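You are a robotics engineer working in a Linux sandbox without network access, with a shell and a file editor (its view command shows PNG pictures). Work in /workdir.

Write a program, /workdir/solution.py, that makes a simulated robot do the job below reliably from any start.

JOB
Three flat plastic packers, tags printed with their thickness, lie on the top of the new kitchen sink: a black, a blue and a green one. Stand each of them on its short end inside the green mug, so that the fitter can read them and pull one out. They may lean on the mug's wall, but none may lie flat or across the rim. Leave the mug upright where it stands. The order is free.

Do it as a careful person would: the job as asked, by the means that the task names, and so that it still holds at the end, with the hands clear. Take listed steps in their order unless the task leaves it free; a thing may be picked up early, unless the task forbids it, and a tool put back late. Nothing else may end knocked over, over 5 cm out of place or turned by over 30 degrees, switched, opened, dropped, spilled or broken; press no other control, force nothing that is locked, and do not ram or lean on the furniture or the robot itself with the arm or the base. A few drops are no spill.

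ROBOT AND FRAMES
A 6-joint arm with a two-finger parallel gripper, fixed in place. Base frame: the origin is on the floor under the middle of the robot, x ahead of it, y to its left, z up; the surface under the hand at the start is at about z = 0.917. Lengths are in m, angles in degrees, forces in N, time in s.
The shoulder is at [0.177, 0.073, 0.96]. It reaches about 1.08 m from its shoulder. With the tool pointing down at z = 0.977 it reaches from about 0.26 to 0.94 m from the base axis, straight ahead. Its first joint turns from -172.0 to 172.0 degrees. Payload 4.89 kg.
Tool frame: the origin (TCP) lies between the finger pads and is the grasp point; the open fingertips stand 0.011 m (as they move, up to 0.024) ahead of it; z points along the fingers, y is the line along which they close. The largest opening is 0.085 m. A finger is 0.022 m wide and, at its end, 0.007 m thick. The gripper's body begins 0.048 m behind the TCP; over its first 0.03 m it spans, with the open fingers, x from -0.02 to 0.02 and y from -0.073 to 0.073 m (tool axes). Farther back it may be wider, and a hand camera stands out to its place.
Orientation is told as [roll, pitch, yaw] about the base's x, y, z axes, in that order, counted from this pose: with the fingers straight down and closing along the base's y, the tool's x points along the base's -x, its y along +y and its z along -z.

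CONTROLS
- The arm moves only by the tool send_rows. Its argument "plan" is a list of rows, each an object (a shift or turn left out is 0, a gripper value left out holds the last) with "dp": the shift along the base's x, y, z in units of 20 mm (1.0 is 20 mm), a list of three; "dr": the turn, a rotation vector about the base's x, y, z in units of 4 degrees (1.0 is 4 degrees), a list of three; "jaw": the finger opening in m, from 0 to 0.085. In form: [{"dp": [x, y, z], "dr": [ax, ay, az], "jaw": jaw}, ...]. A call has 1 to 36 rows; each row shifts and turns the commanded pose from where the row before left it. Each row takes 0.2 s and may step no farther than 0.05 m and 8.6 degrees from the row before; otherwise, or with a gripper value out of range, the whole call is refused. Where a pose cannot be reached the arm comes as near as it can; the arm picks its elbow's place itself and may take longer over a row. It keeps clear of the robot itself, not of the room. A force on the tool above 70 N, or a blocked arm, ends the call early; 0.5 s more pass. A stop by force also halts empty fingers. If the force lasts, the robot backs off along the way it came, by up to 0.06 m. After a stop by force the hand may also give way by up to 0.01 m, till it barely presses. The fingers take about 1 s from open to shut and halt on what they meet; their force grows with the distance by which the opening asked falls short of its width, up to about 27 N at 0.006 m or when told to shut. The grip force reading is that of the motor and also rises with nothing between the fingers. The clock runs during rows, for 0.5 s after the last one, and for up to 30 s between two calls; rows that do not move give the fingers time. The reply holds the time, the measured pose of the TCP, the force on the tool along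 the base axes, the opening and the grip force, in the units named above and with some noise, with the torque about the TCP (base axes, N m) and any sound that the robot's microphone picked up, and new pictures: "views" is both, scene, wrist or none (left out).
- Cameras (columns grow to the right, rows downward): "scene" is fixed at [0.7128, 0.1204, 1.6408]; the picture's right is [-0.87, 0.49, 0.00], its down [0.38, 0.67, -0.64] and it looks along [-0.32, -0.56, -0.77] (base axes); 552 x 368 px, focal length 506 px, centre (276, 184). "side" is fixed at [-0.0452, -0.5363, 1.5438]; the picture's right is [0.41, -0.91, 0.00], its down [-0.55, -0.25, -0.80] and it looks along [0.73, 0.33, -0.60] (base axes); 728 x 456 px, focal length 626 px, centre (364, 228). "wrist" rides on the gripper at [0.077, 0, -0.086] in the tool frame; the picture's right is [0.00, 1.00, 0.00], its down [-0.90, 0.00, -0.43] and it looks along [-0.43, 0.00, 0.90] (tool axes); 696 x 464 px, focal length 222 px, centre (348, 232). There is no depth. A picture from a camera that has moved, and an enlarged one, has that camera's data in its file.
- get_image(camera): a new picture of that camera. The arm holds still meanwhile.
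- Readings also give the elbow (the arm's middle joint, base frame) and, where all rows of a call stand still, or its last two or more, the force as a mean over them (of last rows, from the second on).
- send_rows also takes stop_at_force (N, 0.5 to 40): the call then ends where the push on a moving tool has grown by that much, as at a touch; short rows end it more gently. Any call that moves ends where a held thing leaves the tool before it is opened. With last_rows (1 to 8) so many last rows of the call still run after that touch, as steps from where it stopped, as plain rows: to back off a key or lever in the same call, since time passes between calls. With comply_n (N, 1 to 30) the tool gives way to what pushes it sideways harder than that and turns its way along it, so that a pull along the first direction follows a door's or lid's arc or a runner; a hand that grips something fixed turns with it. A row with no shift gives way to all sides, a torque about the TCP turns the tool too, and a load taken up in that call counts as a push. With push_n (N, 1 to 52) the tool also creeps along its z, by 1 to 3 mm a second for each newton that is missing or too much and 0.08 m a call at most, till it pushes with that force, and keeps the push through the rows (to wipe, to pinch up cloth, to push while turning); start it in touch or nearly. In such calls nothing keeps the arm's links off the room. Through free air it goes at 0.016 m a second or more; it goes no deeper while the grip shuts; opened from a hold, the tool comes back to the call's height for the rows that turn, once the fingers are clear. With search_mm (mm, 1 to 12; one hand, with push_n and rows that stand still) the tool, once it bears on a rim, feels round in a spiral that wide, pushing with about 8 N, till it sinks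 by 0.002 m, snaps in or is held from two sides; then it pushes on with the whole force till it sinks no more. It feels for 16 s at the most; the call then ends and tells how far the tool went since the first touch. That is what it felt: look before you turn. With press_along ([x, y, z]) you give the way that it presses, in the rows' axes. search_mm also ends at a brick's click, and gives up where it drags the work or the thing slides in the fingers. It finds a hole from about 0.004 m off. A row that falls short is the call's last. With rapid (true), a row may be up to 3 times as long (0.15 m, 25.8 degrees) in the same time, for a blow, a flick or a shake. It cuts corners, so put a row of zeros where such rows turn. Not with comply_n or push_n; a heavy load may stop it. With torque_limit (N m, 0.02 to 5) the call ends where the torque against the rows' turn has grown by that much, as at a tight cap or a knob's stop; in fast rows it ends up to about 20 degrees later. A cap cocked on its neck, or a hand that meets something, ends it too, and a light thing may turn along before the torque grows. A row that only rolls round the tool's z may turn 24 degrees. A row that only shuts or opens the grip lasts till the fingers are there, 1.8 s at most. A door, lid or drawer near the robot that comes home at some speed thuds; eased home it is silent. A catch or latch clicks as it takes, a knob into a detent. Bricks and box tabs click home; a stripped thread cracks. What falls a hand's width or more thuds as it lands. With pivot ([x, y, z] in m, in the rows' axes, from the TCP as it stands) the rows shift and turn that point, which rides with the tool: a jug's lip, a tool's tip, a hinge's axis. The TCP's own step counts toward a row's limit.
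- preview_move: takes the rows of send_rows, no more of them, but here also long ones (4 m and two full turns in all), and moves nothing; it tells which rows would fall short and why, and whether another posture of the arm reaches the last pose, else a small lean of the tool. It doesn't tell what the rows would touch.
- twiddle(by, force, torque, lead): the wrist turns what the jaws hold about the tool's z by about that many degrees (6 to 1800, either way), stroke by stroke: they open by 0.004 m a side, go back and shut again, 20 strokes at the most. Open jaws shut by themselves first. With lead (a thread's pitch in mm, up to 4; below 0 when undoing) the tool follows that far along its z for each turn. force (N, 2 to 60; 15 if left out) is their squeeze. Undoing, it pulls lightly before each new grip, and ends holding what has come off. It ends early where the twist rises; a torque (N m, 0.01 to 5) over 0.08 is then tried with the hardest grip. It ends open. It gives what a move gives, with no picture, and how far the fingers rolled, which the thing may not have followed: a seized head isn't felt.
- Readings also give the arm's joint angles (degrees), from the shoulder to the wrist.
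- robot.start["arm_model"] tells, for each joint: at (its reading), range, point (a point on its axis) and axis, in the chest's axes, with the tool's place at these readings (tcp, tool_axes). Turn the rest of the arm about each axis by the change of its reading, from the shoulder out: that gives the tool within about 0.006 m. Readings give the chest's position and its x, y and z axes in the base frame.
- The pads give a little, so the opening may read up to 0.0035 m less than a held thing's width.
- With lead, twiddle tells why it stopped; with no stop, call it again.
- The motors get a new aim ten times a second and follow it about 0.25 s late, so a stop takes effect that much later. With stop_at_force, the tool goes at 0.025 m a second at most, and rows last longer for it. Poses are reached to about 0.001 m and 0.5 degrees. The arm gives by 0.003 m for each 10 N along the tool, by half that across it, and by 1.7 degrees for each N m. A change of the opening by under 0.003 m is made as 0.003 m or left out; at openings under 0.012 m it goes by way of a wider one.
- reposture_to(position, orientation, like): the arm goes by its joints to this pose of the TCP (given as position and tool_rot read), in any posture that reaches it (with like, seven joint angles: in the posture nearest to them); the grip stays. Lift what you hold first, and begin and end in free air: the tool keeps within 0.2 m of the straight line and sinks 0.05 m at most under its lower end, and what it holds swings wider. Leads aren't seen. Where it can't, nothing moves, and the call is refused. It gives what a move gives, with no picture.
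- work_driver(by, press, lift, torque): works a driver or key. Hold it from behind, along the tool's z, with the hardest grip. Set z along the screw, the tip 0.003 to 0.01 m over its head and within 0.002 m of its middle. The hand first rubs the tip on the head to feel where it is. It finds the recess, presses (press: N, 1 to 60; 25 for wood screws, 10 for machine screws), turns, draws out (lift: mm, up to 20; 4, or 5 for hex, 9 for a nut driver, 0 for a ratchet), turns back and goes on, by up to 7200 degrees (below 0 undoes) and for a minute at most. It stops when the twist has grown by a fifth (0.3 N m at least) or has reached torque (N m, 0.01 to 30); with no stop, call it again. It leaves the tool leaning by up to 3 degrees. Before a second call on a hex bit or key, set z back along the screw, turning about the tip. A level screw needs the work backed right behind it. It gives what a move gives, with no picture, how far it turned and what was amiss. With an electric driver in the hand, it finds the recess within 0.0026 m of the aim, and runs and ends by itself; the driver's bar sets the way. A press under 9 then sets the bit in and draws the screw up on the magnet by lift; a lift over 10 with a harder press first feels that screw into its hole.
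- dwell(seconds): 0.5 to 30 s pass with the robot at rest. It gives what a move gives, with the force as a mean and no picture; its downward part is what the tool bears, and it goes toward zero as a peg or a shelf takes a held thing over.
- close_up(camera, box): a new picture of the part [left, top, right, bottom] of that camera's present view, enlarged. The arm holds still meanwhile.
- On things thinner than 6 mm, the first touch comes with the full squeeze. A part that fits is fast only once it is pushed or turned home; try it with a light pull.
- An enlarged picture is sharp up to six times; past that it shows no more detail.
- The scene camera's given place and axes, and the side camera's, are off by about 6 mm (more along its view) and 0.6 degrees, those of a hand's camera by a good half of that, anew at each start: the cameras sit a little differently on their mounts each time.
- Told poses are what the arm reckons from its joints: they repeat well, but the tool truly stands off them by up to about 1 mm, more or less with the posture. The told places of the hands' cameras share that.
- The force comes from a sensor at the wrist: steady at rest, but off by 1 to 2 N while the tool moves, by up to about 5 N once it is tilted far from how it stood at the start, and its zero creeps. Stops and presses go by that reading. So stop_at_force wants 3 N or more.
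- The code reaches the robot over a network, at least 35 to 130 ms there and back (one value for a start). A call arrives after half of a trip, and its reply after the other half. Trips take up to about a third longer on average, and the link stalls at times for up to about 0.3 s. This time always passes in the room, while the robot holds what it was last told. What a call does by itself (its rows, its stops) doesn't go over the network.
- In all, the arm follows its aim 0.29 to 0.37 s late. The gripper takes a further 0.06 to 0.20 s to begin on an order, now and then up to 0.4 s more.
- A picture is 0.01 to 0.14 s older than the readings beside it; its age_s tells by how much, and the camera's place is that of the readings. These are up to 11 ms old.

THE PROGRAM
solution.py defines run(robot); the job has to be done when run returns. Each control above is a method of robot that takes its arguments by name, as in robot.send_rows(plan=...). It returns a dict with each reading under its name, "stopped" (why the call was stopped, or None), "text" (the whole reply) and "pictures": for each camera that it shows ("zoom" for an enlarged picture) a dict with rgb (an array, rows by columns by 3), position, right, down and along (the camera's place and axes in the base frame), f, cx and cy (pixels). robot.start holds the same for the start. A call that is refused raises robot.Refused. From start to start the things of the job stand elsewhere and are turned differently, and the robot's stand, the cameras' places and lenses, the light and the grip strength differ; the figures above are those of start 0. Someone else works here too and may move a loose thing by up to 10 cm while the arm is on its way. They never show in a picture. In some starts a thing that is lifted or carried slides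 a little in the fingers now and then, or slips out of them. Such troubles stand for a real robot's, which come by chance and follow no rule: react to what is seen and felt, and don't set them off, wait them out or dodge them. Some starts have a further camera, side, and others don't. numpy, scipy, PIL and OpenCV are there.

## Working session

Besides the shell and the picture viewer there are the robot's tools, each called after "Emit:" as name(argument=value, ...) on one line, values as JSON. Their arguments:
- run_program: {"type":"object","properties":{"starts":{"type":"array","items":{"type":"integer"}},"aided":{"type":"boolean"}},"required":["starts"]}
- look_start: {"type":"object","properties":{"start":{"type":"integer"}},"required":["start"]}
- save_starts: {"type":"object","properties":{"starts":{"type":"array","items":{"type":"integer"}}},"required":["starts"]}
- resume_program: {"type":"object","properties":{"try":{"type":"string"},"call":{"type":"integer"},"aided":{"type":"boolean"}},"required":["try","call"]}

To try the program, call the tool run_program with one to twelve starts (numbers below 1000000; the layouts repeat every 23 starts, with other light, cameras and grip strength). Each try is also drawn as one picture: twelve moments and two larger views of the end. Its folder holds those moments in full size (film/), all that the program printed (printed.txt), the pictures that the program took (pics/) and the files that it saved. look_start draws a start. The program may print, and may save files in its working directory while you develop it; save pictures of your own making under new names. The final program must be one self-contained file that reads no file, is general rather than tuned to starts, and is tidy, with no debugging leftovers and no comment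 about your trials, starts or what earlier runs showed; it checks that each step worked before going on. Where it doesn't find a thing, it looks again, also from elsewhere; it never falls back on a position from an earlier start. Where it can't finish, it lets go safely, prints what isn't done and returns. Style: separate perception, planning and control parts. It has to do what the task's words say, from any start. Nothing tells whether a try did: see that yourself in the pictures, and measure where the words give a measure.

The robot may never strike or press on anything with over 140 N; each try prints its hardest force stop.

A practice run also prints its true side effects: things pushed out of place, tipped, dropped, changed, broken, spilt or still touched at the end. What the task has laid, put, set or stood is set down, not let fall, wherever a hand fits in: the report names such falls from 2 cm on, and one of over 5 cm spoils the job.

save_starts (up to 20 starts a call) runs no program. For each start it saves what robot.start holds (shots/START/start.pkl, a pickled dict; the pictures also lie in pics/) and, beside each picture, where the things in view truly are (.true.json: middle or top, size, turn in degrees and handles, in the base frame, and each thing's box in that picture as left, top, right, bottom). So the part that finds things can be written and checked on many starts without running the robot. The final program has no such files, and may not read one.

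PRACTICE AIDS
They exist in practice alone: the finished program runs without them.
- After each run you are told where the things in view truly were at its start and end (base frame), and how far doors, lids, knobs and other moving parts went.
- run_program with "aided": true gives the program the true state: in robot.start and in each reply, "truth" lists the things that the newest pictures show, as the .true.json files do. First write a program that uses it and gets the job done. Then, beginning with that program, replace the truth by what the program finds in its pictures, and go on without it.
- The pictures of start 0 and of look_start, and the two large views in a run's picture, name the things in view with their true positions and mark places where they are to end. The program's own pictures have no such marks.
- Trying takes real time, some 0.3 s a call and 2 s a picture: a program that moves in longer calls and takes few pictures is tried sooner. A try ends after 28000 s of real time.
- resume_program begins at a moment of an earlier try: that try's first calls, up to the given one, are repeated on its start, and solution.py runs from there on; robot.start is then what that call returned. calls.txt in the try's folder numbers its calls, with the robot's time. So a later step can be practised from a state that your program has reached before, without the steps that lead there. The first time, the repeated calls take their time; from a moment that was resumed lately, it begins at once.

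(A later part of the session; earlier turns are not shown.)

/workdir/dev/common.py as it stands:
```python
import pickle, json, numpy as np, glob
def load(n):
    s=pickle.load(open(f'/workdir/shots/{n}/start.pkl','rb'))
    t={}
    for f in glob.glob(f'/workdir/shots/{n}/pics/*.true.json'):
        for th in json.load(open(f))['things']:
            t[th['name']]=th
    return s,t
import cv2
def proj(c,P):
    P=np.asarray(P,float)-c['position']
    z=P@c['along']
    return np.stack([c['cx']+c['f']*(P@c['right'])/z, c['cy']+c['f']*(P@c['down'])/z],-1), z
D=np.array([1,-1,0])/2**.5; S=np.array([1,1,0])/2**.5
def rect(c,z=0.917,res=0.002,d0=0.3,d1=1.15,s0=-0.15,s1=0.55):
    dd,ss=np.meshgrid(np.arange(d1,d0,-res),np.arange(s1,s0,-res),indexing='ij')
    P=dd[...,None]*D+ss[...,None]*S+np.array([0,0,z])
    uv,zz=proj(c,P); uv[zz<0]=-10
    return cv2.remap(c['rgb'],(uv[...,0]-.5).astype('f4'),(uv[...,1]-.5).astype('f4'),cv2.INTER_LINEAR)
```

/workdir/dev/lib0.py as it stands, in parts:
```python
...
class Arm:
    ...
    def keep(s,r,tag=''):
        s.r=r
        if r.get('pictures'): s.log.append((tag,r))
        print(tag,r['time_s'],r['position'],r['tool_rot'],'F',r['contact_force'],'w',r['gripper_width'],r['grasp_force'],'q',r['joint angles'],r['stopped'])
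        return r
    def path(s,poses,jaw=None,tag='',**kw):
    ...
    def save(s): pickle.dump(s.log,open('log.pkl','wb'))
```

```bash
cd /workdir; ls runs/003_start0 runs/003_start0/pics; cut -c1-220 runs/003_start0/printed.txt | head -14; cat runs/003_start0/calls.txt | cut -c1-150
```

```text
runs/003_start0:
calls.txt
film
film.png
pics
printed.txt
solution.py

runs/003_start0/pics:
000_scene.json
000_scene.png
000_side.json
000_side.png
000_wrist.json
000_wrist.png
001_wrist.json
001_wrist.png
002_wrist.json
002_wrist.png
003_scene.json
003_scene.png
003_wrist.json
003_wrist.png
004_wrist.json
004_wrist.png
005_wrist.json
005_wrist.png
007_wrist.json
007_wrist.png
008_scene.json
008_scene.png
008_wrist.json
008_wrist.png
009_scene.json
009_scene.png
009_wrist.json
009_wrist.png
012_scene.json
012_scene.png
012_wrist.json
012_wrist.png
015_scene.json
015_scene.png
015_wrist.json
015_wrist.png
016_scene.json
016_scene.png
016_wrist.json
016_wrist.png
017_scene.json
017_scene.png
017_wrist.json
017_wrist.png
018_scene.json
018_scene.png
018_wrist.json
018_wrist.png
019_side.json
019_side.png
{'six millimetre packer': {'name': 'six millimetre packer', 'centre': [0.569, -0.427, 0.92], 'size': [0.1, 0.028, 0.006], 'yaw': -168.0, 'tilt': 0, 'foot_top_z': [0.917, 0.923]}, 'mug2': {'name': 'mug2', 'top': [0.691, -
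v0 1.5 [0.3999, -0.2801, 1.1596] [-0.1, 0.0, 0.1] F [0.1, -0.4, 0.0] w 0.0851 0.0 q [-57.2, -9.7, 0.0, 96.4, 86.8, 90.0, -57.2] None
v1 3.7 [0.3801, -0.26, 1.1603] [-0.1, -0.2, -45.2] F [0.0, -0.3, 0.0] w 0.0851 0.0 q [-58.1, -13.9, 0.0, 99.6, 85.9, 90.0, -12.8] None
v2 6.0 [0.3799, -0.2595, 1.1606] [0.2, -44.8, -44.9] F [-0.4, -0.9, -0.5] w 0.0851 0.0 q [-68.7, -38.2, 0.0, 132.4, 136.4, 73.2, -17.4] None
v3 7.8 [0.4502, -0.3002, 1.1195] [-0.4, -9.9, -45.0] F [-0.3, -0.5, 0.0] w 0.0851 0.0 q [-53.9, -7.8, 0.0, 103.7, 105.8, 88.9, -8.8] None
v4 11.5 [0.4504, -0.3005, 1.1201] [0.0, 20.0, -135.2] F [-0.1, -0.3, -0.1] w 0.0851 0.2 q [-63.2, -2.8, 0.0, 96.6, 87.4, 71.0, 71.0] None
v5 15.0 [0.4293, -0.249, 1.1008] [0.4, 35.1, 140.1] F [-0.1, -0.8, -0.6] w 0.0851 0.0 q [-56.9, -25.8, 0.0, 130.5, 138.7, 80.7, 166.0] None
hover 16.6 [0.5047, -0.238, 1.0063] [0.2, 42.6, 140.7] F [-0.4, -0.4, -0.8] w 0.042 0.1 q [-45.5, -5.9, 0.0, 138.6, 175.2, 86.0, 175.4] None
near 17.5 [0.5076, -0.2382, 0.9963] [-0.1, 43.6, 140.5] F [-0.3, -0.5, -0.5] w 0.042 0.0 q [-45.4, -3.7, 0.0, 139.6, 179.4, 85.9, 175.7] None
touch 25.5 [0.515, -0.238, 0.9653] [1.0, 45.2, 142.2] F [-0.7, -0.4, -0.4] w 0.042 0.1 q [-44.7, 3.0, 0.0, 141.6, 189.7, 86.1, 175.1] None
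touch 31.7 [0.5218, -0.2362, 0.9421] [1.0, 45.2, 142.7] F [-0.5, -0.9, -0.4] w 0.042 0.0 q [-43.9, 7.9, 0.0, 142.0, 195.0, 86.3, 175.3] None
time_s: 31.7
position: [0.5218, -0.2362, 0.9421]
tool_rot: [1.0, 45.2, 142.7]
1 1.5 s send_rows
2 3.7 s send_rows
3 6.0 s send_rows
4 7.8 s send_rows
5 11.5 s send_rows
6 15.0 s send_rows
7 16.6 s send_rows
8 17.5 s send_rows
9 25.5 s send_rows
10 31.7 s send_rows
11 32.8 s dwell
12 33.9 s send_rows
13 35.1 s send_rows
14 36.0 s send_rows
15 36.8 s send_rows
16 40.9 s send_rows
17 41.0 s get_image
```

View /workdir/runs/003_start0/film.png

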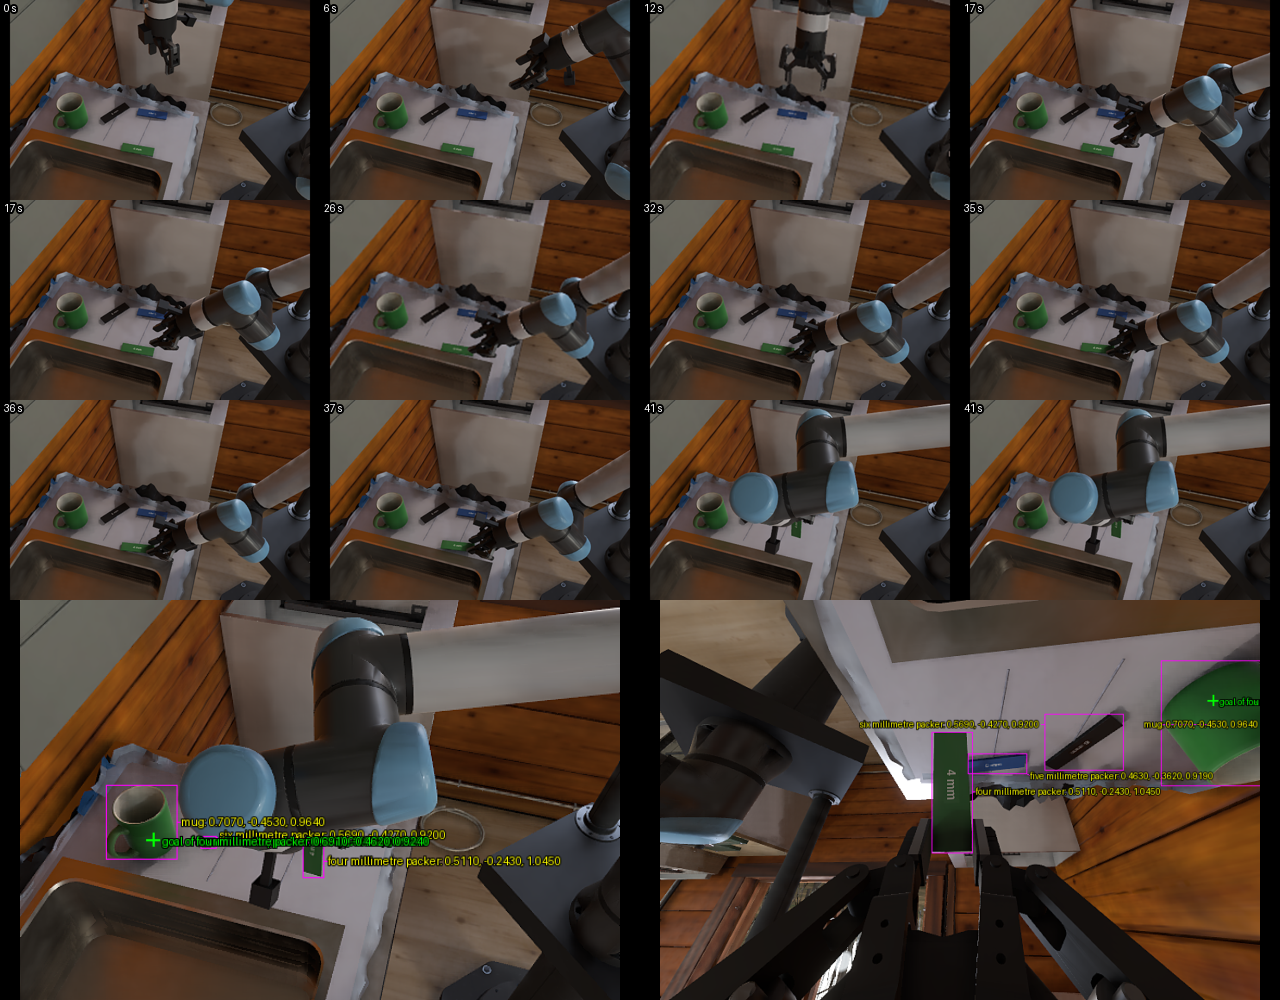

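```bash
cd /workdir; cat > dev/mont.py <<'E'
import sys
from PIL import Image, ImageDraw
out,cols,W=sys.argv[1],int(sys.argv[2]),int(sys.argv[3]); fs=sys.argv[4:]
H=W*2//3; rows=(len(fs)+cols-1)//cols
im=Image.new('RGB',(W*cols,H*rows))
for i,f in enumerate(fs):
    a=Image.open(f).convert('RGB').resize((W,H),Image.LANCZOS); ImageDraw.Draw(a).text((4,4),'/'.join(f.split('/')[-3::2]),fill=(255,255,0)); im.paste(a,((i%cols)*W,(i//cols)*H))
im.save(out)
E
P=runs/003_start0/pics; python3 dev/mont.py dev/m.png 3 600 $P/002_wrist.png $P/003_wrist.png $P/004_wrist.png $P/005_wrist.png $P/007_wrist.png $P/012_wrist.png
```

```text
(no output)
```

View /workdir/dev/m.png

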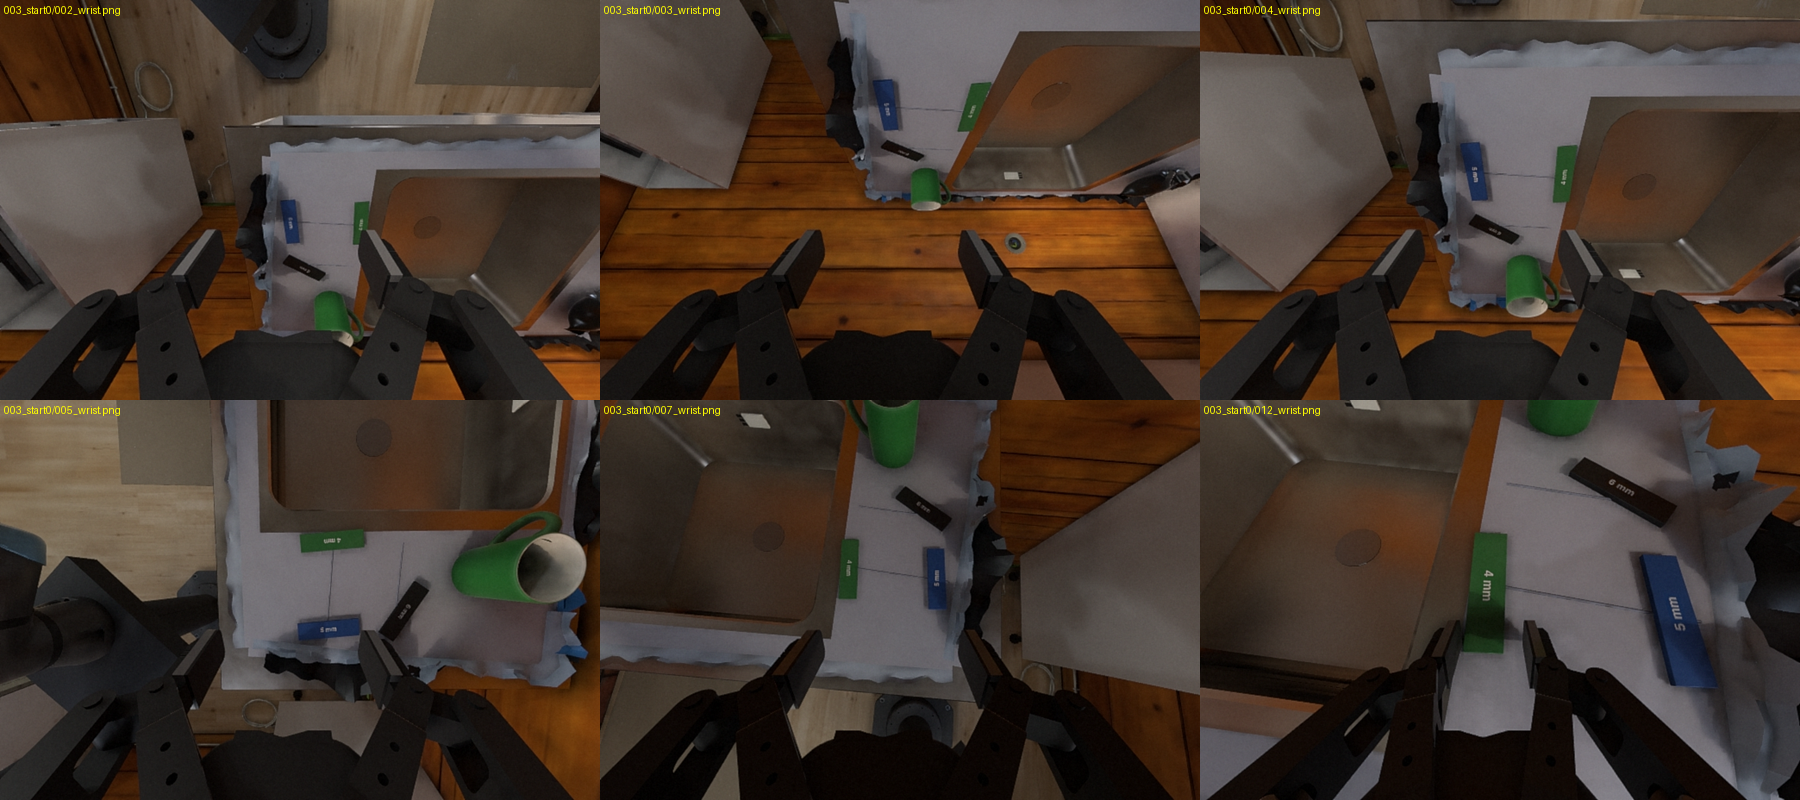

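```bash
cd /workdir; python3 -c "
import sys; sys.path.insert(0,'dev')
from common import *
ims=[]
for n,cams in [(4,['side']),(13,['scene','side']),(22,['scene','side']),(0,['side'])]:
    s,t=load(n)
    for c in cams:
        im=s['pictures'][c]['rgb'].copy()
        wall={4:0.945,13:0.925,22:1.0,0:0.985}[n]
        for z,col in [(1.37,(255,0,0)),(1.42,(0,255,255))]:
            for d in (wall-0.30,wall):
                P=np.array([d*D+q*S+[0,0,z] for q in np.linspace(-0.2,1,60)])
                uv,zz=proj(s['pictures'][c],P)
                for p in uv[zz>0.05]: cv2.circle(im,(int(p[0]),int(p[1])),1,col,-1)
        ims.append(cv2.resize(im,(620,400)))
cv2.imwrite('dev/m.png',np.vstack([np.hstack(ims[:3]),np.hstack(ims[3:])])[...,::-1])
a=cv2.imread('runs/003_start0/pics/005_wrist.png')[110:270,500:696]; b=cv2.imread('runs/003_start0/pics/012_wrist.png')[40:340,260:627]
cv2.imwrite('dev/z.png',np.hstack([cv2.resize(a,(735,600),interpolation=cv2.INTER_CUBIC),cv2.resize(b,(734,600),interpolation=cv2.INTER_CUBIC)]))
"
```

```text
(no output)
```

View /workdir/dev/m.png

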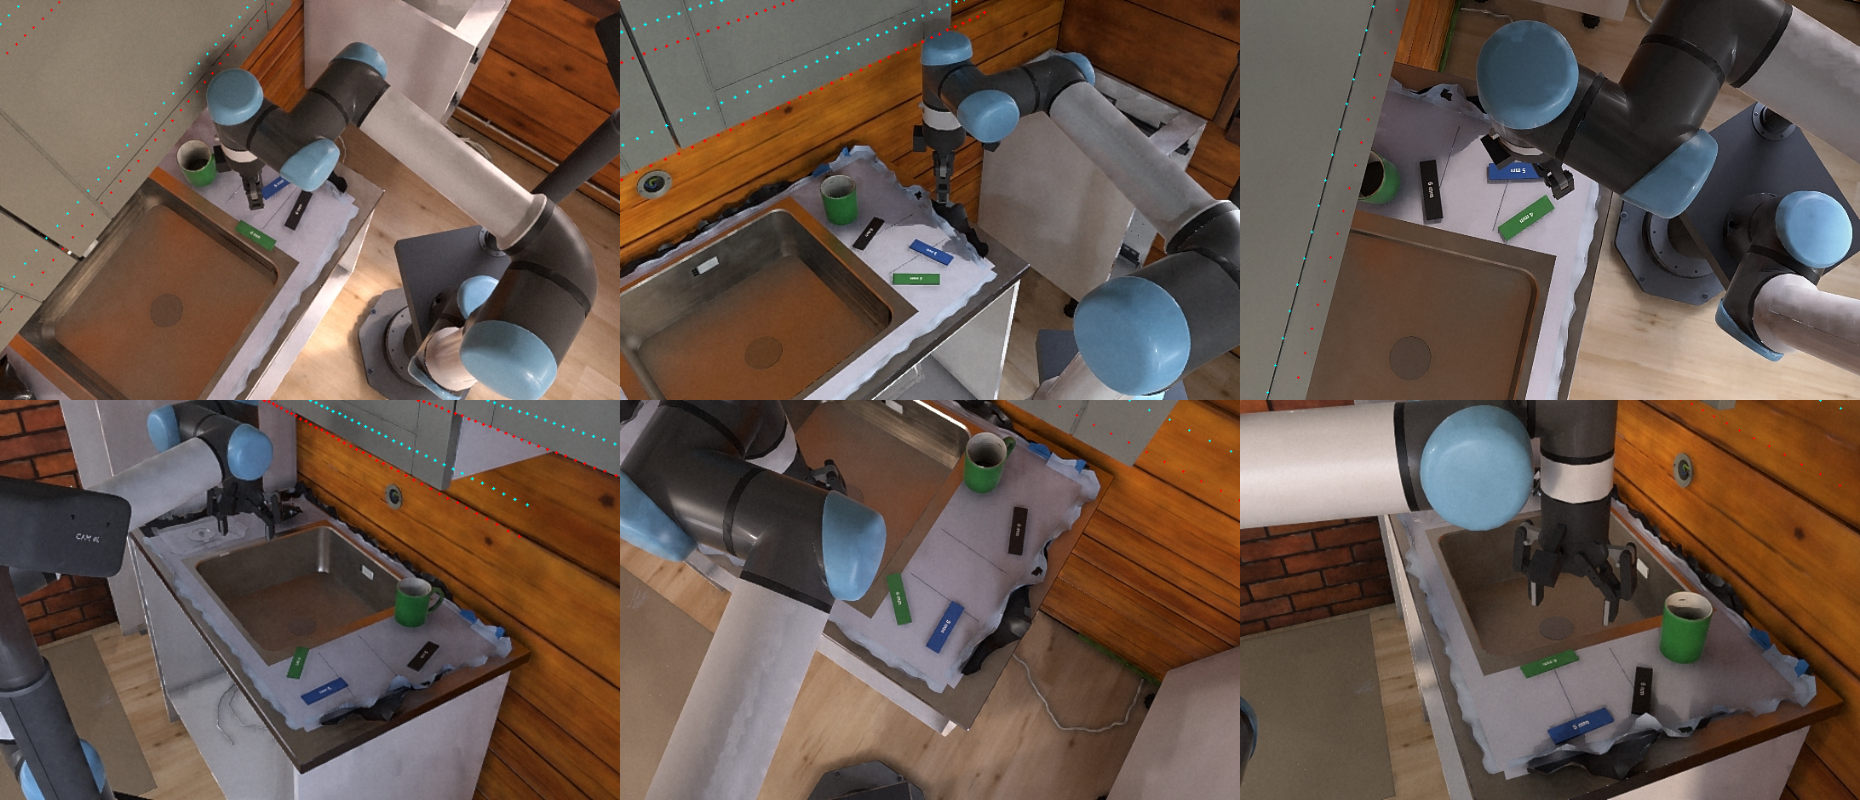

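View /workdir/dev/z.png

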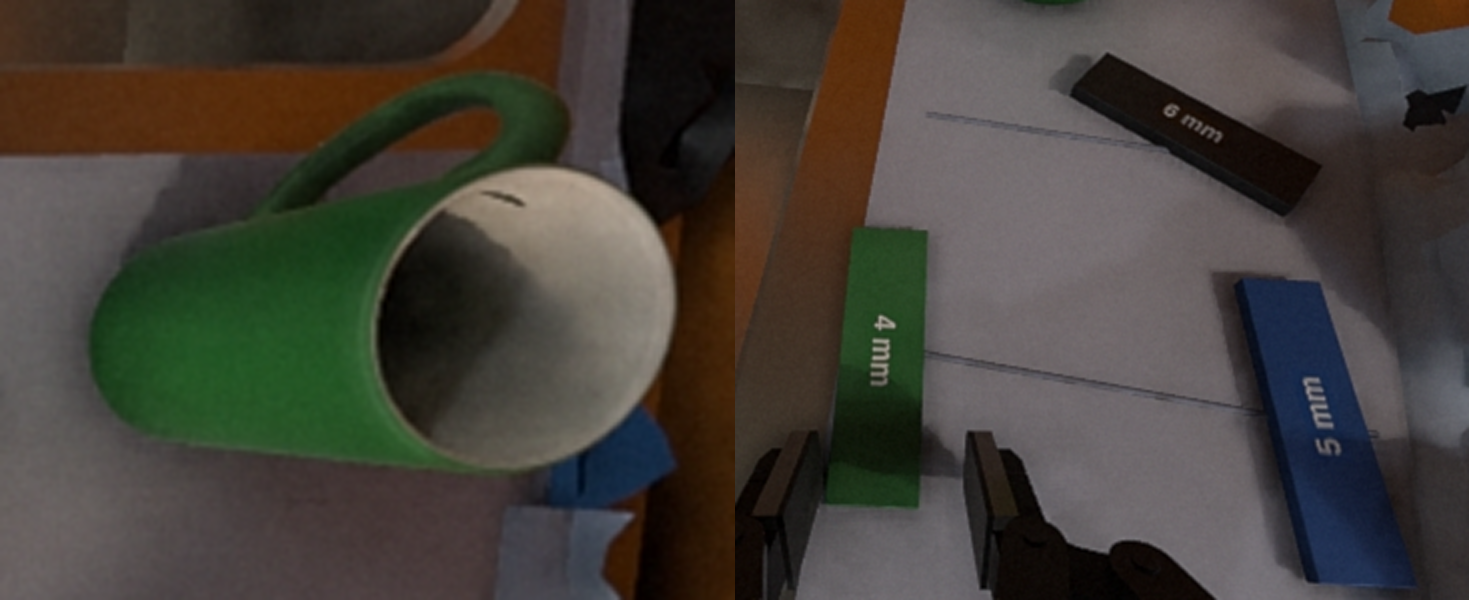

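```bash
cd /workdir; python3 -c "
import sys; sys.path.insert(0,'dev')
from common import *
def line(n,cam,pts):
    c=load(n)[0]['pictures'][cam]; h,w=c['rgb'].shape[:2]
    out=[]
    for x,y in pts:
        r=c['along']+c['right']*(x*w/620-c['cx'])/c['f']+c['down']*(y*h/400-c['cy'])/c['f']
        out.append((c['position']@D,c['position'][2],r@D,r[2]))
    return out
def tri(ls):
    A=np.array([[l[3],-l[2]] for l in ls]); b=np.array([l[3]*l[0]-l[2]*l[1] for l in ls])
    return np.linalg.lstsq(A,b,rcond=None)[0]
L=line(13,'scene',[(0,182),(300,40)])+line(13,'side',[(158,80),(70,400)])
print(L,tri(L))
for n,cam,pts in [(4,'side',[(20,345),(160,165)]),(22,'scene',[(445,90),(340,33)]),(22,'side',[(510,65),(425,0)])]:
    for l in line(n,cam,pts): print(n,cam,[ (z,round(l[0]+l[2]*(z-l[1])/l[3],3)) for z in (1.33,1.36,1.39)])
"
```

```text
[(np.float64(-0.06286179284748405), np.float64(1.895), np.float64(0.9012840860490052), np.float64(-0.6913748011869436)), (np.float64(-0.06286179284748405), np.float64(1.895), np.float64(0.6760289284842054), np.float64(-0.5105204549950545)), (np.float64(0.4401739712886258), np.float64(1.8378), np.float64(0.3495742784919893), np.float64(-0.9750275862068966)), (np.float64(0.4401739712886258), np.float64(1.8378), np.float64(0.3752740923700332), np.float64(-1.0298873563218391))] [0.60318321 1.38695589]
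4 side [(1.33, np.float64(0.621)), (1.36, np.float64(0.606)), (1.39, np.float64(0.592))]
4 side [(1.33, np.float64(0.633)), (1.36, np.float64(0.618)), (1.39, np.float64(0.603))]
22 scene [(1.33, np.float64(0.779)), (1.36, np.float64(0.732)), (1.39, np.float64(0.686))]
22 scene [(1.33, np.float64(0.785)), (1.36, np.float64(0.738)), (1.39, np.float64(0.69))]
22 side [(1.33, np.float64(0.709)), (1.36, np.float64(0.685)), (1.39, np.float64(0.661))]
22 side [(1.33, np.float64(0.733)), (1.36, np.float64(0.707)), (1.39, np.float64(0.682))]
```

```bash
cd /workdir; mkdir -p src; cat > src/a_head.py <<'E'
"""Stand three flat packers on their short ends inside the green mug.

Each packer is pinched across its width close to one end, with the hand tilted.
Pitching the hand the other way hangs the packer foot down. It is lowered until
it touches the mug's floor and left leaning on the far side, print to the front.

Parts: shared geometry, perception, planning, control, and the job itself.
Lengths are in metres and angles in degrees, in the robot's base frame.
"""
from dataclasses import dataclass, field, replace

import cv2
import numpy as np
from scipy import ndimage
from scipy.optimize import least_squares
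from scipy.spatial.transform import Rotation

# =============================================================================
# Shared geometry
# =============================================================================

UP = np.array([0.0, 0.0, 1.0])
TOOL_DOWN = np.diag([-1.0, 1.0, -1.0])

WORKTOP = 0.917         # nominal height; refined by sight and by touch
HEADROOM = 0.45         # free height over the worktop below the wall cabinets
CABINET_RANGE = 0.57    # the cabinets are at least this far from the base axis

LENGTH, WIDTH = 0.100, 0.028
THICKNESS = {"black": 0.006, "blue": 0.005, "green": 0.004}

MUG_HEIGHT, MUG_FLOOR = 0.095, 0.007
MUG_OUTER, MUG_INNER, MUG_HANDLE = 0.039, 0.035, 0.078

FINGER_WIDTH, FINGER_THICKNESS = 0.022, 0.007


def unit(vector):
    return vector / np.linalg.norm(vector, axis=-1, keepdims=True)


def heading(azimuth):
    angle = np.radians(azimuth)
    return np.stack([np.cos(angle), np.sin(angle), np.zeros_like(angle)], axis=-1)


def azimuth_of(vector):
    return float(np.degrees(np.arctan2(vector[1], vector[0])))


def wrap(angle, period=360.0):
    return (angle + period / 2) % period - period / 2


def level_distance(a, b=(0.0, 0.0)):
    return np.linalg.norm(np.asarray(a)[..., :2] - np.asarray(b)[..., :2], axis=-1)


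def at_height(point, z):
    return np.array([point[0], point[1], z])


def tool_axes(azimuth, tilt):
    """Axes of a tool whose jaws close level and whose camera side faces `azimuth`.

    At tilt 0 the fingers point down; a positive tilt swings them toward the camera side.
    """
    sin, cos = np.sin(np.radians(tilt)), np.cos(np.radians(tilt))
    x, z = cos * heading(azimuth) + sin * UP, sin * heading(azimuth) - cos * UP
    return np.column_stack([x, np.cross(z, x), z])


def read_frame(reply):
    """Position and axes of the tool in a reply of the robot."""
    turn = Rotation.from_euler("xyz", reply["tool_rot"], degrees=True).as_matrix()
    return np.array(reply["position"], float), turn @ TOOL_DOWN


def fingertip_edge(opening):
    """Tool-frame middle between the fingertip edges that face away from the camera."""
    link, splay = 0.0575, 0.037
    ahead = 0.011 - np.sqrt(link ** 2 - splay ** 2)
    ahead += np.sqrt(link ** 2 - (splay - (0.085 - opening) / 2) ** 2)
    return np.array([-FINGER_WIDTH / 2, 0.0, ahead])


@dataclass(frozen=True)
class Pose:
    """A tool pose; the azimuth is not wrapped, so that it tells which way to turn."""
    position: np.ndarray
    azimuth: float
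    tilt: float

    @classmethod
    def placing(cls, tool_point, target, azimuth, tilt):
        """The pose that puts a point of the tool frame on `target`."""
        return cls(target - tool_axes(azimuth, tilt) @ tool_point, azimuth, tilt)

    @classmethod
    def read(cls, reply):
        position, axes = read_frame(reply)
        facing = unit(np.cross(axes[:, 1], -UP))
        tilt = np.degrees(np.arctan2(axes[:, 2] @ facing, -axes[2, 2]))
        return cls(position, azimuth_of(facing), float(tilt))

    @property
    def axes(self):
        return tool_axes(self.azimuth, self.tilt)

    def to_base(self, tool_points):
        return self.position + tool_points @ self.axes.T

    def shifted(self, shift):
        return replace(self, position=self.position + shift)


@dataclass
class Packer:
    """A packer that lies flat; `centre` is the middle of its underside."""
    colour: str
    centre: np.ndarray
    azimuth: float

    def corners(self):
        return slab_corners(self.centre, heading(self.azimuth), UP, THICKNESS[self.colour])

    def gap_to(self, points):
        """Level distance of points from the packer's outline."""
        offset = points - self.centre
        along = np.abs(offset @ heading(self.azimuth)) - LENGTH / 2
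        across = np.abs(offset @ heading(self.azimuth + 90)) - WIDTH / 2
        return np.hypot(np.maximum(along, 0), np.maximum(across, 0))


@dataclass
class Hold:
    """A packer in the hand, in the tool frame.

    `foot` is the middle of the underside's free edge. `angle` lies between the
    fingers and the packer's length, counted toward the camera.
    """
    colour: str
    foot: np.ndarray
    angle: float

    @property
    def along(self):
        return np.array([np.sin(np.radians(self.angle)), 0.0, np.cos(np.radians(self.angle))])

    @property
    def face(self):
        return np.array([self.along[2], 0.0, -self.along[0]])

    @property
    def centre(self):
        return self.foot - self.along * LENGTH / 2

    def corners(self):
        return slab_corners(self.centre, self.along, self.face, THICKNESS[self.colour])


@dataclass
class Mug:
    """The upright mug: the middle of its base, and the azimuths where its handle may be."""
    base: np.ndarray
    handle: np.ndarray = field(default_factory=lambda: np.arange(0.0, 360.0, 10.0))

    @property
    def mouth(self):
        return self.base + MUG_HEIGHT * UP


def slab_corners(centre, along, face, thickness):
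    """Corners of a packer: four round the underside, then four round the printed face."""
    signs = np.array([[1, 1], [-1, 1], [-1, -1], [1, -1]])
    under = centre + signs @ np.array([along * LENGTH / 2, np.cross(face, along) * WIDTH / 2])
    return np.vstack([under, under + face * thickness])


E
cat > src/c_plan.py <<'E'
# =============================================================================
# Planning
# =============================================================================

GRASP_TILT = 35.0       # of the hand at the pick; the packer then lies 55 degrees off the fingers
GRASP_INSET = 0.010     # from the packer's end to the fingertip edges
APPROACH_OPENING = 0.042
RELEASE_OPENING = 0.035
HOVER = 0.035           # of the fingertips over the worktop before a pick
CARRY = 0.025           # of a carried packer over the worktop
ENTRY = 0.014           # of a packer's foot over the mug's rim
JOINT_MARGIN = 2.5

# Balls (x, y, z, radius) in the tool frame that cover fingers, gripper, camera and wrist.
HAND_BALLS = np.array(
    [[0, side * y, z, radius] for side in (-1, 1) for y, z, radius in
     [(0.025, 0.010, 0.013), (0.032, -0.015, 0.018), (0.045, -0.045, 0.024)]]
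    + [[0, 0, -0.075, 0.040], [0, 0, -0.115, 0.045], [0, 0, -0.165, 0.048],
       [-0.050, 0, -0.105, 0.030], [0.085, 0, -0.100, 0.030]])
FINGER_BALLS = [0, 3]
WRIST_BEHIND_TCP, LINK_RADIUS = 0.242, 0.065


class ArmModel:
    """Forward and inverse kinematics from the joint axes that the robot tells."""

    def __init__(self, start):
        model = start["arm_model"]
        chest, origin = np.array(start["chest axes"]).T, np.array(start["chest position"])
        self.limits = np.array(model["range"], float)
        self.moving = self.limits[:, 1] > self.limits[:, 0]
        self.limits = self.limits[self.moving]
        self.rest = np.array(model["at"], float)[self.moving]
        self.points = np.array(model["point"])[self.moving] @ chest.T + origin
        self.axes = unit(np.array(model["axis"])[self.moving] @ chest.T)
        self.cross = np.array([np.cross(np.eye(3), axis) for axis in self.axes])
        self.tcp, self.tool = read_frame(start)

    def joints_of(self, reply):
        return np.array(reply["joint angles"], float)[self.moving]

    def forward(self, joints):
        """The tool's position and axes, and each joint's point and axis."""
        turn, shift, points, axes = np.eye(3), np.zeros(3), [], []
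        for point, axis, cross, angle in zip(self.points, self.axes, self.cross,
                                             np.radians(joints - self.rest)):
            points.append(turn @ point + shift)
            axes.append(turn @ axis)
            turn = turn @ (np.eye(3) + np.sin(angle) * cross + (1 - np.cos(angle)) * cross @ cross)
            shift = points[-1] - turn @ point
        return turn @ self.tcp + shift, turn @ self.tool, np.array(points), np.array(axes)

    def inverse(self, pose, joints):
        """Joints near the given ones that reach the pose within their limits, or None."""
        wanted = pose.axes
        for _ in range(12):
            position, tool, points, axes = self.forward(joints)
            error = np.append(pose.position - position, np.cross(tool.T, wanted.T).sum(0) / 2)
            if np.abs(error).max() < 5e-4:
                inside = np.minimum(joints - self.limits[:, 0], self.limits[:, 1] - joints)
                regular = 20 < joints[2] and 25 < joints[4] < 155
                return joints if regular and inside.min() > JOINT_MARGIN else None
            jacobian = np.vstack([np.cross(axes, position - points).T, axes.T])
            step = np.degrees(np.linalg.lstsq(jacobian, error, rcond=None)[0])
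            joints = joints + step / max(1.0, np.abs(step).max() / 20)
        return None

    def balls(self, joints):
        """Centres and radii of balls that cover the hand and the arm beyond the elbow."""
        position, tool, points, _ = self.forward(joints)
        chain = [points[2], points[3], points[4], position - WRIST_BEHIND_TCP * tool[:, 2]]
        links = np.vstack([np.linspace(a, b, count + 1)[1:]
                           for a, b, count in zip(chain, chain[1:], (6, 2, 2))])
        return (np.vstack([position + HAND_BALLS[:, :3] @ tool.T, links]),
                np.append(HAND_BALLS[:, 3], np.full(len(links), LINK_RADIUS)))


@dataclass
class Room:
    """What the arm has to keep clear of. The wall stands somewhere beyond `depth`."""
    worktop: float
    depth: float
    mug: Mug = None

    def gap_to_mug(self, centres, radii):
        if self.mug is None:
            return np.inf
        above = centres[:, 2] - self.worktop - MUG_HEIGHT
        body = np.hypot(np.maximum(level_distance(centres, self.mug.base) - MUG_OUTER, 0),
                        np.maximum(above - (LENGTH + MUG_FLOOR - MUG_HEIGHT), 0))
        bows = self.mug.base + (MUG_OUTER + MUG_HANDLE) / 2 * heading(self.mug.handle)
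        aside = level_distance(centres[:, None], bows).min(1) - (MUG_HANDLE - MUG_OUTER) / 2
        handle = np.hypot(np.maximum(aside, 0), np.maximum(above + 0.005, 0))
        return (np.minimum(body, handle) - radii).min()

    def gap_to_furniture(self, centres, radii):
        out = level_distance(centres)
        cabinet = np.hypot(np.maximum(CABINET_RANGE - out, 0),
                           np.maximum(self.worktop + HEADROOM - centres[:, 2], 0))
        worktop = centres[:, 2] - self.worktop
        worktop[FINGER_BALLS] = np.inf
        return (np.minimum(np.minimum(cabinet, worktop), self.depth - out) - radii).min()


def glide(start, goal, pivot=np.zeros(3), step=0.025, turn=6.5):
    """Evenly spaced poses after `start` up to `goal`; the tool point `pivot` goes straight."""
    first, last = start.to_base(pivot), goal.to_base(pivot)
    swing = np.array([goal.azimuth - start.azimuth, goal.tilt - start.tilt])
    count = int(np.ceil(max(np.linalg.norm(last - first) / step, np.linalg.norm(swing) / turn, 1)))
    return [Pose.placing(pivot, first + (last - first) * part,
                         start.azimuth + swing[0] * part, start.tilt + swing[1] * part)
            for part in np.arange(1, count + 1) / count]


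def through(start, *stops):
    path = []
    for stop in stops:
        path += glide(path[-1] if path else start, stop)
    return path


def windings(azimuth, near):
    """The two unwrapped values of an azimuth that lie nearest to another."""
    short = wrap(azimuth - near)
    return near + short, near + short - np.copysign(360.0, short)


@dataclass
class Route:
    path: list
    joints: np.ndarray      # at the end
    gap: float              # least clearance on the way

    @property
    def cost(self):
        return len(self.path) / 40 + 40 * max(0.0, 0.025 - self.gap)


@dataclass
class Grasp:
    pose: Pose              # with the open fingertips on the worktop
    route: Route            # to the hover above it
    cost: float


@dataclass
class Slot:
    """Where a packer's back stands in the mug, along the line from the mug's axis to the far wall."""
    foot: float
    lean: float


class Planner:
    def __init__(self, model, room):
        self.model, self.room = model, room

    def check(self, path, joints, hold=None, into_mug=False):
        """The path as a route, or None if it is out of reach or comes too near something."""
        gaps = [self.gap(joints, hold, into_mug)]
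        for pose in path:
            joints = self.model.inverse(pose, joints)
            if joints is None:
                return None
            gaps.append(self.gap(joints, hold, into_mug))
            if gaps[-1] < min(0.002, gaps[-2] - 1e-4):
                return None
        return Route(path, joints, min(gaps[1:]))

    def gap(self, joints, hold, into_mug):
        centres, radii = self.model.balls(joints)
        gap = self.room.gap_to_furniture(centres, radii)
        if into_mug:
            return gap
        if hold is not None:
            position, tool = self.model.forward(joints)[:2]
            spine = hold.foot - np.linspace(0.005, LENGTH - 0.005, 5)[:, None] * hold.along
            centres = np.vstack([centres, position + spine @ tool.T])
            radii = np.append(radii, np.full(len(spine), WIDTH / 2))
        return min(gap, self.room.gap_to_mug(centres, radii))

    def best(self, paths, joints, hold=None):
        """The cheapest of the paths that can be taken; they are tried until one is ample."""
        routes = []
        for path in paths:
            route = self.check(path, joints, hold)
            if route is not None:
                routes.append(route)
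                if route.gap > 0.015:
                    break
        return min(routes, key=lambda route: route.cost, default=None)

    def travel(self, start, joints, goal):
        """A route for the empty hand: straight, else over the mug, else by way of the robot."""
        low, high = self.room.worktop + 0.07, self.room.worktop + 0.145
        inward = [min(1.0, 0.5 / level_distance(pose.position)) for pose in (start, goal)]

        def raised(pose, height, scale=1.0):
            return replace(pose, position=at_height(pose.position * scale,
                                                    max(height, pose.position[2])))

        def paths(end):
            if abs(end.azimuth - start.azimuth) < 15 and level_distance(
                    start.position, end.position) < 0.03:
                yield through(start, end)
            for height in (low, high):
                yield through(start, raised(start, height), raised(end, height), end)
            for height in (low, high):
                yield through(start, raised(start, height), raised(start, height, inward[0]),
                              raised(end, height, inward[1]), raised(end, height), end)

        for azimuth in windings(goal.azimuth, start.azimuth):
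            end = replace(goal, azimuth=azimuth)
            if self.wrist_allows(start, joints, end):
                route = self.best(paths(end), joints)
                if route is not None:
                    return route
        return None

    def wrist_allows(self, start, joints, end):
        """A quick test that the last joint does not clearly run out of turn."""
        sweep = wrap(azimuth_of(end.position) - azimuth_of(start.position))
        return abs(joints[-1] + sweep - (end.azimuth - start.azimuth)) < 215

    def look(self, start, joints, target, sides, tilt, height, ahead=0.03):
        """A route to a view of `target` from the first of the camera sides that works.

        Sides count from the robot's side. The tool stays `ahead` short of the target.
        """
        for side in sides:
            azimuth = azimuth_of(target) + 180 + side
            for back in (0.0, 0.04, 0.08, 0.12, 0.18):
                spot = target - ahead * heading(azimuth) - back * heading(azimuth_of(target))
                goal = Pose(at_height(spot, self.room.worktop + height), azimuth, tilt)
                route = self.travel(start, joints, goal)
                if route is not None:
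                    return route
        return None

    def grasps(self, start, joints, packer, others):
        """Ways to pinch the packer at either of its ends, the best first."""
        found = []
        for end in (0, 180):
            for tilt, skew in ((GRASP_TILT, 0), (GRASP_TILT, 5), (GRASP_TILT, -5), (GRASP_TILT, 9),
                               (GRASP_TILT, -9), (GRASP_TILT - 10, 0), (GRASP_TILT + 10, 0)):
                pose = grasp_pose(packer, packer.azimuth + end, tilt, skew)
                route = self.travel(start, joints, pose.shifted(HOVER * UP))
                if route is None:
                    continue
                pose = replace(pose, azimuth=route.path[-1].azimuth)
                descent = self.check(glide(route.path[-1], pose, step=0.012), route.joints)
                if descent is None:
                    continue
                cost = route.cost + descent.cost + abs(skew) / 6 + abs(tilt - GRASP_TILT) / 8
                cost += 600 * max(0.0, 0.006 - finger_room(pose, others))
                found.append(Grasp(pose, route, cost))
                break
        return sorted(found, key=lambda grasp: grasp.cost)

    def carry(self, start, joints, hold, middle):
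        """A route that hangs the packer foot down, low over `middle`, and brings it over the mug."""
        mug, top = self.room.mug, self.room.worktop

        def low(pose):
            return pose.shifted(max(0.0, top + CARRY - pose.to_base(hold.corners())[:, 2].min()) * UP)

        def paths(azimuth):
            goal = entry_pose(hold, mug, azimuth, 0.0)
            before = mug.base + (MUG_HANDLE + 0.03) * unit(at_height(middle - mug.base, 0))
            for back in (0.0, 0.04, 0.08, 0.13):
                spot = at_height(middle - back * heading(azimuth_of(mug.base)), top + CARRY)
                over = Pose.placing(hold.centre, spot, start.azimuth, start.tilt)
                turned = Pose.placing(hold.centre, spot, azimuth, start.tilt)
                hung = Pose.placing(hold.centre, spot, azimuth, goal.tilt)
                near = goal.shifted(at_height(before - mug.base, 0))
                for rise in (0.0, 0.06, 0.11):
                    path = [start]
                    for stop in (start, over, turned):
                        path += glide(path[-1], low(stop).shifted(rise * UP), hold.centre)
                    path += glide(path[-1], hung, hold.centre)
                    path = [low(pose) for pose in path[1:]]
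                    yield path + through(path[-1], near, goal)

        for side in (0, -20, 20, -40, 40):
            facing = azimuth_of(mug.base) + 180 + side
            for azimuth in windings(facing, start.azimuth):
                if self.wrist_allows(start, joints, Pose(mug.base, azimuth, 0.0)):
                    route = self.best(paths(azimuth), joints, hold)
                    if route is not None:
                        return route
        return None


def grasp_pose(packer, toward, tilt, skew=0.0):
    """The open fingertips astride one end of a packer whose free end lies `toward`."""
    spot = packer.centre - (LENGTH / 2 - GRASP_INSET) * heading(toward)
    return Pose.placing(fingertip_edge(APPROACH_OPENING), spot, toward + skew, tilt)


def finger_room(pose, others):
    """Least distance between other packers and the spots where the fingertips come down."""
    edge = pose.to_base(fingertip_edge(APPROACH_OPENING))
    spots = np.array([edge + along * heading(pose.azimuth) + side * across * heading(pose.azimuth + 90)
                      for along in (-0.004, 0.008) for side in (-1, 1)
                      for across in (WIDTH / 2, APPROACH_OPENING / 2 + FINGER_THICKNESS)])
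    return min((other.gap_to(spots).min() for other in others), default=1.0)


def entry_pose(hold, mug, azimuth, offset):
    """The packer hanging plumb over the mug, `offset` beyond its axis."""
    spot = mug.mouth + ENTRY * UP - offset * heading(azimuth)
    return Pose.placing(hold.foot, spot, azimuth, -hold.angle)


def insertion(hold, mug, azimuth, slot, heights):
    """Poses with the packer's foot at the given heights over the mug's floor, on its way to a slot."""
    depth = MUG_HEIGHT - MUG_FLOOR
    poses = []
    for height in heights:
        beyond = slot.foot + np.clip(height, 0, depth) * np.tan(np.radians(slot.lean))
        lean = slot.lean * np.clip((depth + ENTRY - height) / 0.05, 0, 1)
        spot = mug.base + (MUG_FLOOR + height) * UP - beyond * heading(azimuth)
        poses.append(Pose.placing(hold.foot, spot, azimuth, lean - hold.angle))
    return poses


E
cat > dev/build.sh <<'E'
cd /workdir; cat src/a_head.py src/b_see.py src/c_plan.py src/d_ctl.py src/e_job.py > ${1:-solution.py}
E
cat src/a_head.py src/c_plan.py > dev/pl.py
cat > dev/t_plan.py <<'E'
import sys,time; sys.path.insert(0,'/workdir/dev')
from common import load
from pl import *
COL={'six':'black','five':'blue','four':'green'}
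def truth(n):
    t={}
    for m in (n%23,n%23+23):
        try: t.update(load(m)[1])
        except Exception: pass
    P={COL[k.split()[0]]:Packer(COL[k.split()[0]],at_height(v['centre'],0.917),v['yaw']) for k,v in t.items() if 'packer' in k}
    return P,Mug(at_height(t['mug2']['top'],0.917))
if __name__=='__main__':
  for n in range(23):
    s,_=load(n); P,mug=truth(n); t0=time.time()
    model=ArmModel(s); room=Room(0.917,max(level_distance(mug.base),max(level_distance(p.centre) for p in P.values()))+0.06,mug)
    pl=Planner(model,room); pose=Pose.read(s); q=model.joints_of(s)
    mid=np.mean([p.centre for p in P.values()],0); out=[]
    for side in (0,75,-75):
        r=pl.look(pose,q,mid,[side],15,0.15)
        if r is None: out.append('LOOK?'); continue
        pose,q=r.path[-1],r.joints; out.append('L%d/%.0f(%.2f)'%(len(r.path),r.gap*1e3,level_distance(pose.position,mid)))
    for c,p in P.items():
        g=pl.grasps(pose,q,p,[o for o in P.values() if o is not p])
        if not g: out.append('NOGRASP'); continue
        out.append(c+':'+','.join('%.1f'%x.cost for x in g)); g=g[0]
        out.append('n%d gap%.0f q6=%.0f sk%.0f t%.0f'%(len(g.route.path),g.route.gap*1e3,g.route.joints[-1],wrap(g.pose.azimuth-p.azimuth,180),g.pose.tilt))
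        h=Hold(c,np.zeros(3),90-g.pose.tilt); h.foot=fingertip_edge(0.028)+h.along*0.09
        r=pl.carry(g.route.path[-1],g.route.joints,h,mid)
        if r is None: out.append('NOCARRY'); continue
        out.append('C%d/%.0f'%(len(r.path),r.gap*1e3)); pose,q=r.path[-1],r.joints
        i=pl.check(insertion(h,mug,pose.azimuth,Slot(0.014,10),np.linspace(0.1,0,8)),q,h,True)
        out.append('I%.0f |'%(i.gap*1e3) if i else 'NOINS')
    print(n,'%.1fs'%(time.time()-t0),' '.join(out))
E
python3 dev/t_plan.py
```

```text
0 7.9s L8/-55(0.15) L14/2(0.12) L29/4(0.17) black:0.6 n12 gap33 q6=102 sk0 t35 NOCARRY blue:0.8,1.3 n20 gap39 q6=159 sk0 t35 NOCARRY green:2.3,2.6 n19 gap39 q6=168 sk9 t35 NOCARRY
1 5.4s LOOK? L14/3(0.12) L29/3(0.17) NOGRASP blue:0.8 n19 gap35 q6=154 sk0 t35 NOCARRY green:1.6 n19 gap35 q6=169 sk5 t35 NOCARRY
2 6.7s L15/-65(0.03) L14/-23(0.03) L30/1(0.08) black:1.0 n19 gap20 q6=151 sk0 t35 NOCARRY blue:0.7,1.4 n8 gap20 q6=64 sk0 t35 NOCARRY green:0.8,1.1 n13 gap20 q6=97 sk0 t35 NOCARRY
3 6.0s L11/-64(0.09) L14/2(0.08) L28/5(0.12) black:1.4,4.9 n11 gap16 q6=3 sk0 t35 NOCARRY blue:1.4,2.8 n34 gap20 q6=-150 sk0 t35 NOCARRY green:2.2,2.3 n13 gap25 q6=0 sk0 t35 NOCARRY
4 0.5s LOOK? LOOK? LOOK? NOGRASP NOGRASP NOGRASP
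5 5.4s LOOK? LOOK? LOOK? black:3.2 n45 gap11 q6=171 sk0 t25 NOCARRY blue:1.2 n35 gap31 q6=-159 sk0 t35 NOCARRY green:3.0 n43 gap6 q6=169 sk5 t35 NOCARRY
6 0.5s LOOK? LOOK? LOOK? NOGRASP NOGRASP NOGRASP
7 1.0s LOOK? LOOK? LOOK? NOGRASP NOGRASP NOGRASP
8 6.9s LOOK? L17/-37(0.12) L29/3(0.17) black:3.0 n38 gap3 q6=-170 sk-5 t35 NOCARRY blue:0.6,1.3 n11 gap26 q6=30 sk0 t35 NOCARRY green:0.6,1.0 n10 gap33 q6=72 sk0 t35 NOCARRY
9 6.7s LOOK? L22/3(0.12) L29/3(0.17) black:1.5 n45 gap24 q6=-160 sk0 t35 NOCARRY blue:0.5,1.4 n9 gap33 q6=54 sk0 t35 NOCARRY green:0.8,1.7 n20 gap34 q6=166 sk0 t35 NOCARRY
10 3.5s LOOK? LOOK? LOOK? NOGRASP NOGRASP green:3.3 n38 gap3 q6=145 sk0 t25 NOCARRY
11 6.0s L18/15(0.09) L14/7(0.04) L28/4(0.08) black:0.8 n21 gap31 q6=172 sk0 t35 NOCARRY blue:0.7,2.2 n14 gap31 q6=121 sk0 t35 NOCARRY green:0.6,0.8 n12 gap29 q6=-7 sk0 t35 NOCARRY
12 5.0s LOOK? L21/-56(0.08) LOOK? black:1.6,2.5 n8 gap-2 q6=-103 sk0 t35 NOCARRY blue:2.2,2.6 n10 gap-2 q6=-57 sk0 t35 NOCARRY green:1.6,2.4 n6 gap-2 q6=-86 sk0 t35 NOCARRY
13 6.8s L8/15(0.15) L14/3(0.04) L29/2(0.08) black:3.5 n31 gap2 q6=-110 sk5 t35 NOCARRY blue:1.0,2.7 n18 gap20 q6=137 sk0 t35 NOCARRY green:0.8,1.1 n13 gap20 q6=102 sk0 t35 NOCARRY
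14 5.4s L18/-26(0.15) L16/7(0.12) L28/7(0.17) black:0.6,1.2 n13 gap33 q6=71 sk0 t35 NOCARRY blue:1.6,2.3 n12 gap14 q6=1 sk0 t35 NOCARRY green:0.5,1.2 n9 gap39 q6=11 sk0 t35 NOCARRY
15 0.6s LOOK? LOOK? LOOK? NOGRASP NOGRASP NOGRASP
16 5.0s LOOK? L11/24(0.17) L29/2(0.08) black:2.2 n40 gap2 q6=-117 sk0 t35 NOCARRY blue:1.5,2.0 n9 gap2 q6=82 sk0 t35 NOCARRY green:2.6,3.1 n21 gap2 q6=170 sk5 t35 NOCARRY
17 6.2s LOOK? L12/21(0.17) L28/6(0.12) black:3.0 n46 gap7 q6=-164 sk-5 t35 NOCARRY blue:1.3,1.8 n9 gap7 q6=67 sk0 t35 NOCARRY green:1.4,1.5 n14 gap7 q6=-6 sk0 t35 NOCARRY
18 0.4s LOOK? LOOK? LOOK? NOGRASP NOGRASP NOGRASP
19 6.0s L13/-65(0.03) L14/-24(0.03) LOOK? black:2.8 n56 gap-2 q6=172 sk0 t35 NOCARRY blue:2.7 n52 gap-2 q6=109 sk0 t35 NOCARRY green:1.6,2.4 n7 gap-2 q6=-96 sk0 t35 NOCARRY
20 4.9s L10/-58(0.15) L16/6(0.12) L28/6(0.17) black:2.3 n26 gap3 q6=-69 sk0 t35 NOCARRY blue:0.6,1.2 n10 gap37 q6=52 sk0 t35 NOCARRY green:0.7,0.7 n16 gap28 q6=-20 sk0 t35 NOCARRY
21 5.4s L8/-65(0.03) L14/-24(0.03) L33/-2(0.17) black:1.3 n39 gap29 q6=-87 sk0 t35 NOCARRY blue:0.8 n21 gap39 q6=166 sk-0 t35 NOCARRY green:0.5,1.1 n7 gap39 q6=34 sk0 t35 NOCARRY
22 0.6s LOOK? LOOK? LOOK? NOGRASP NOGRASP NOGRASP
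```

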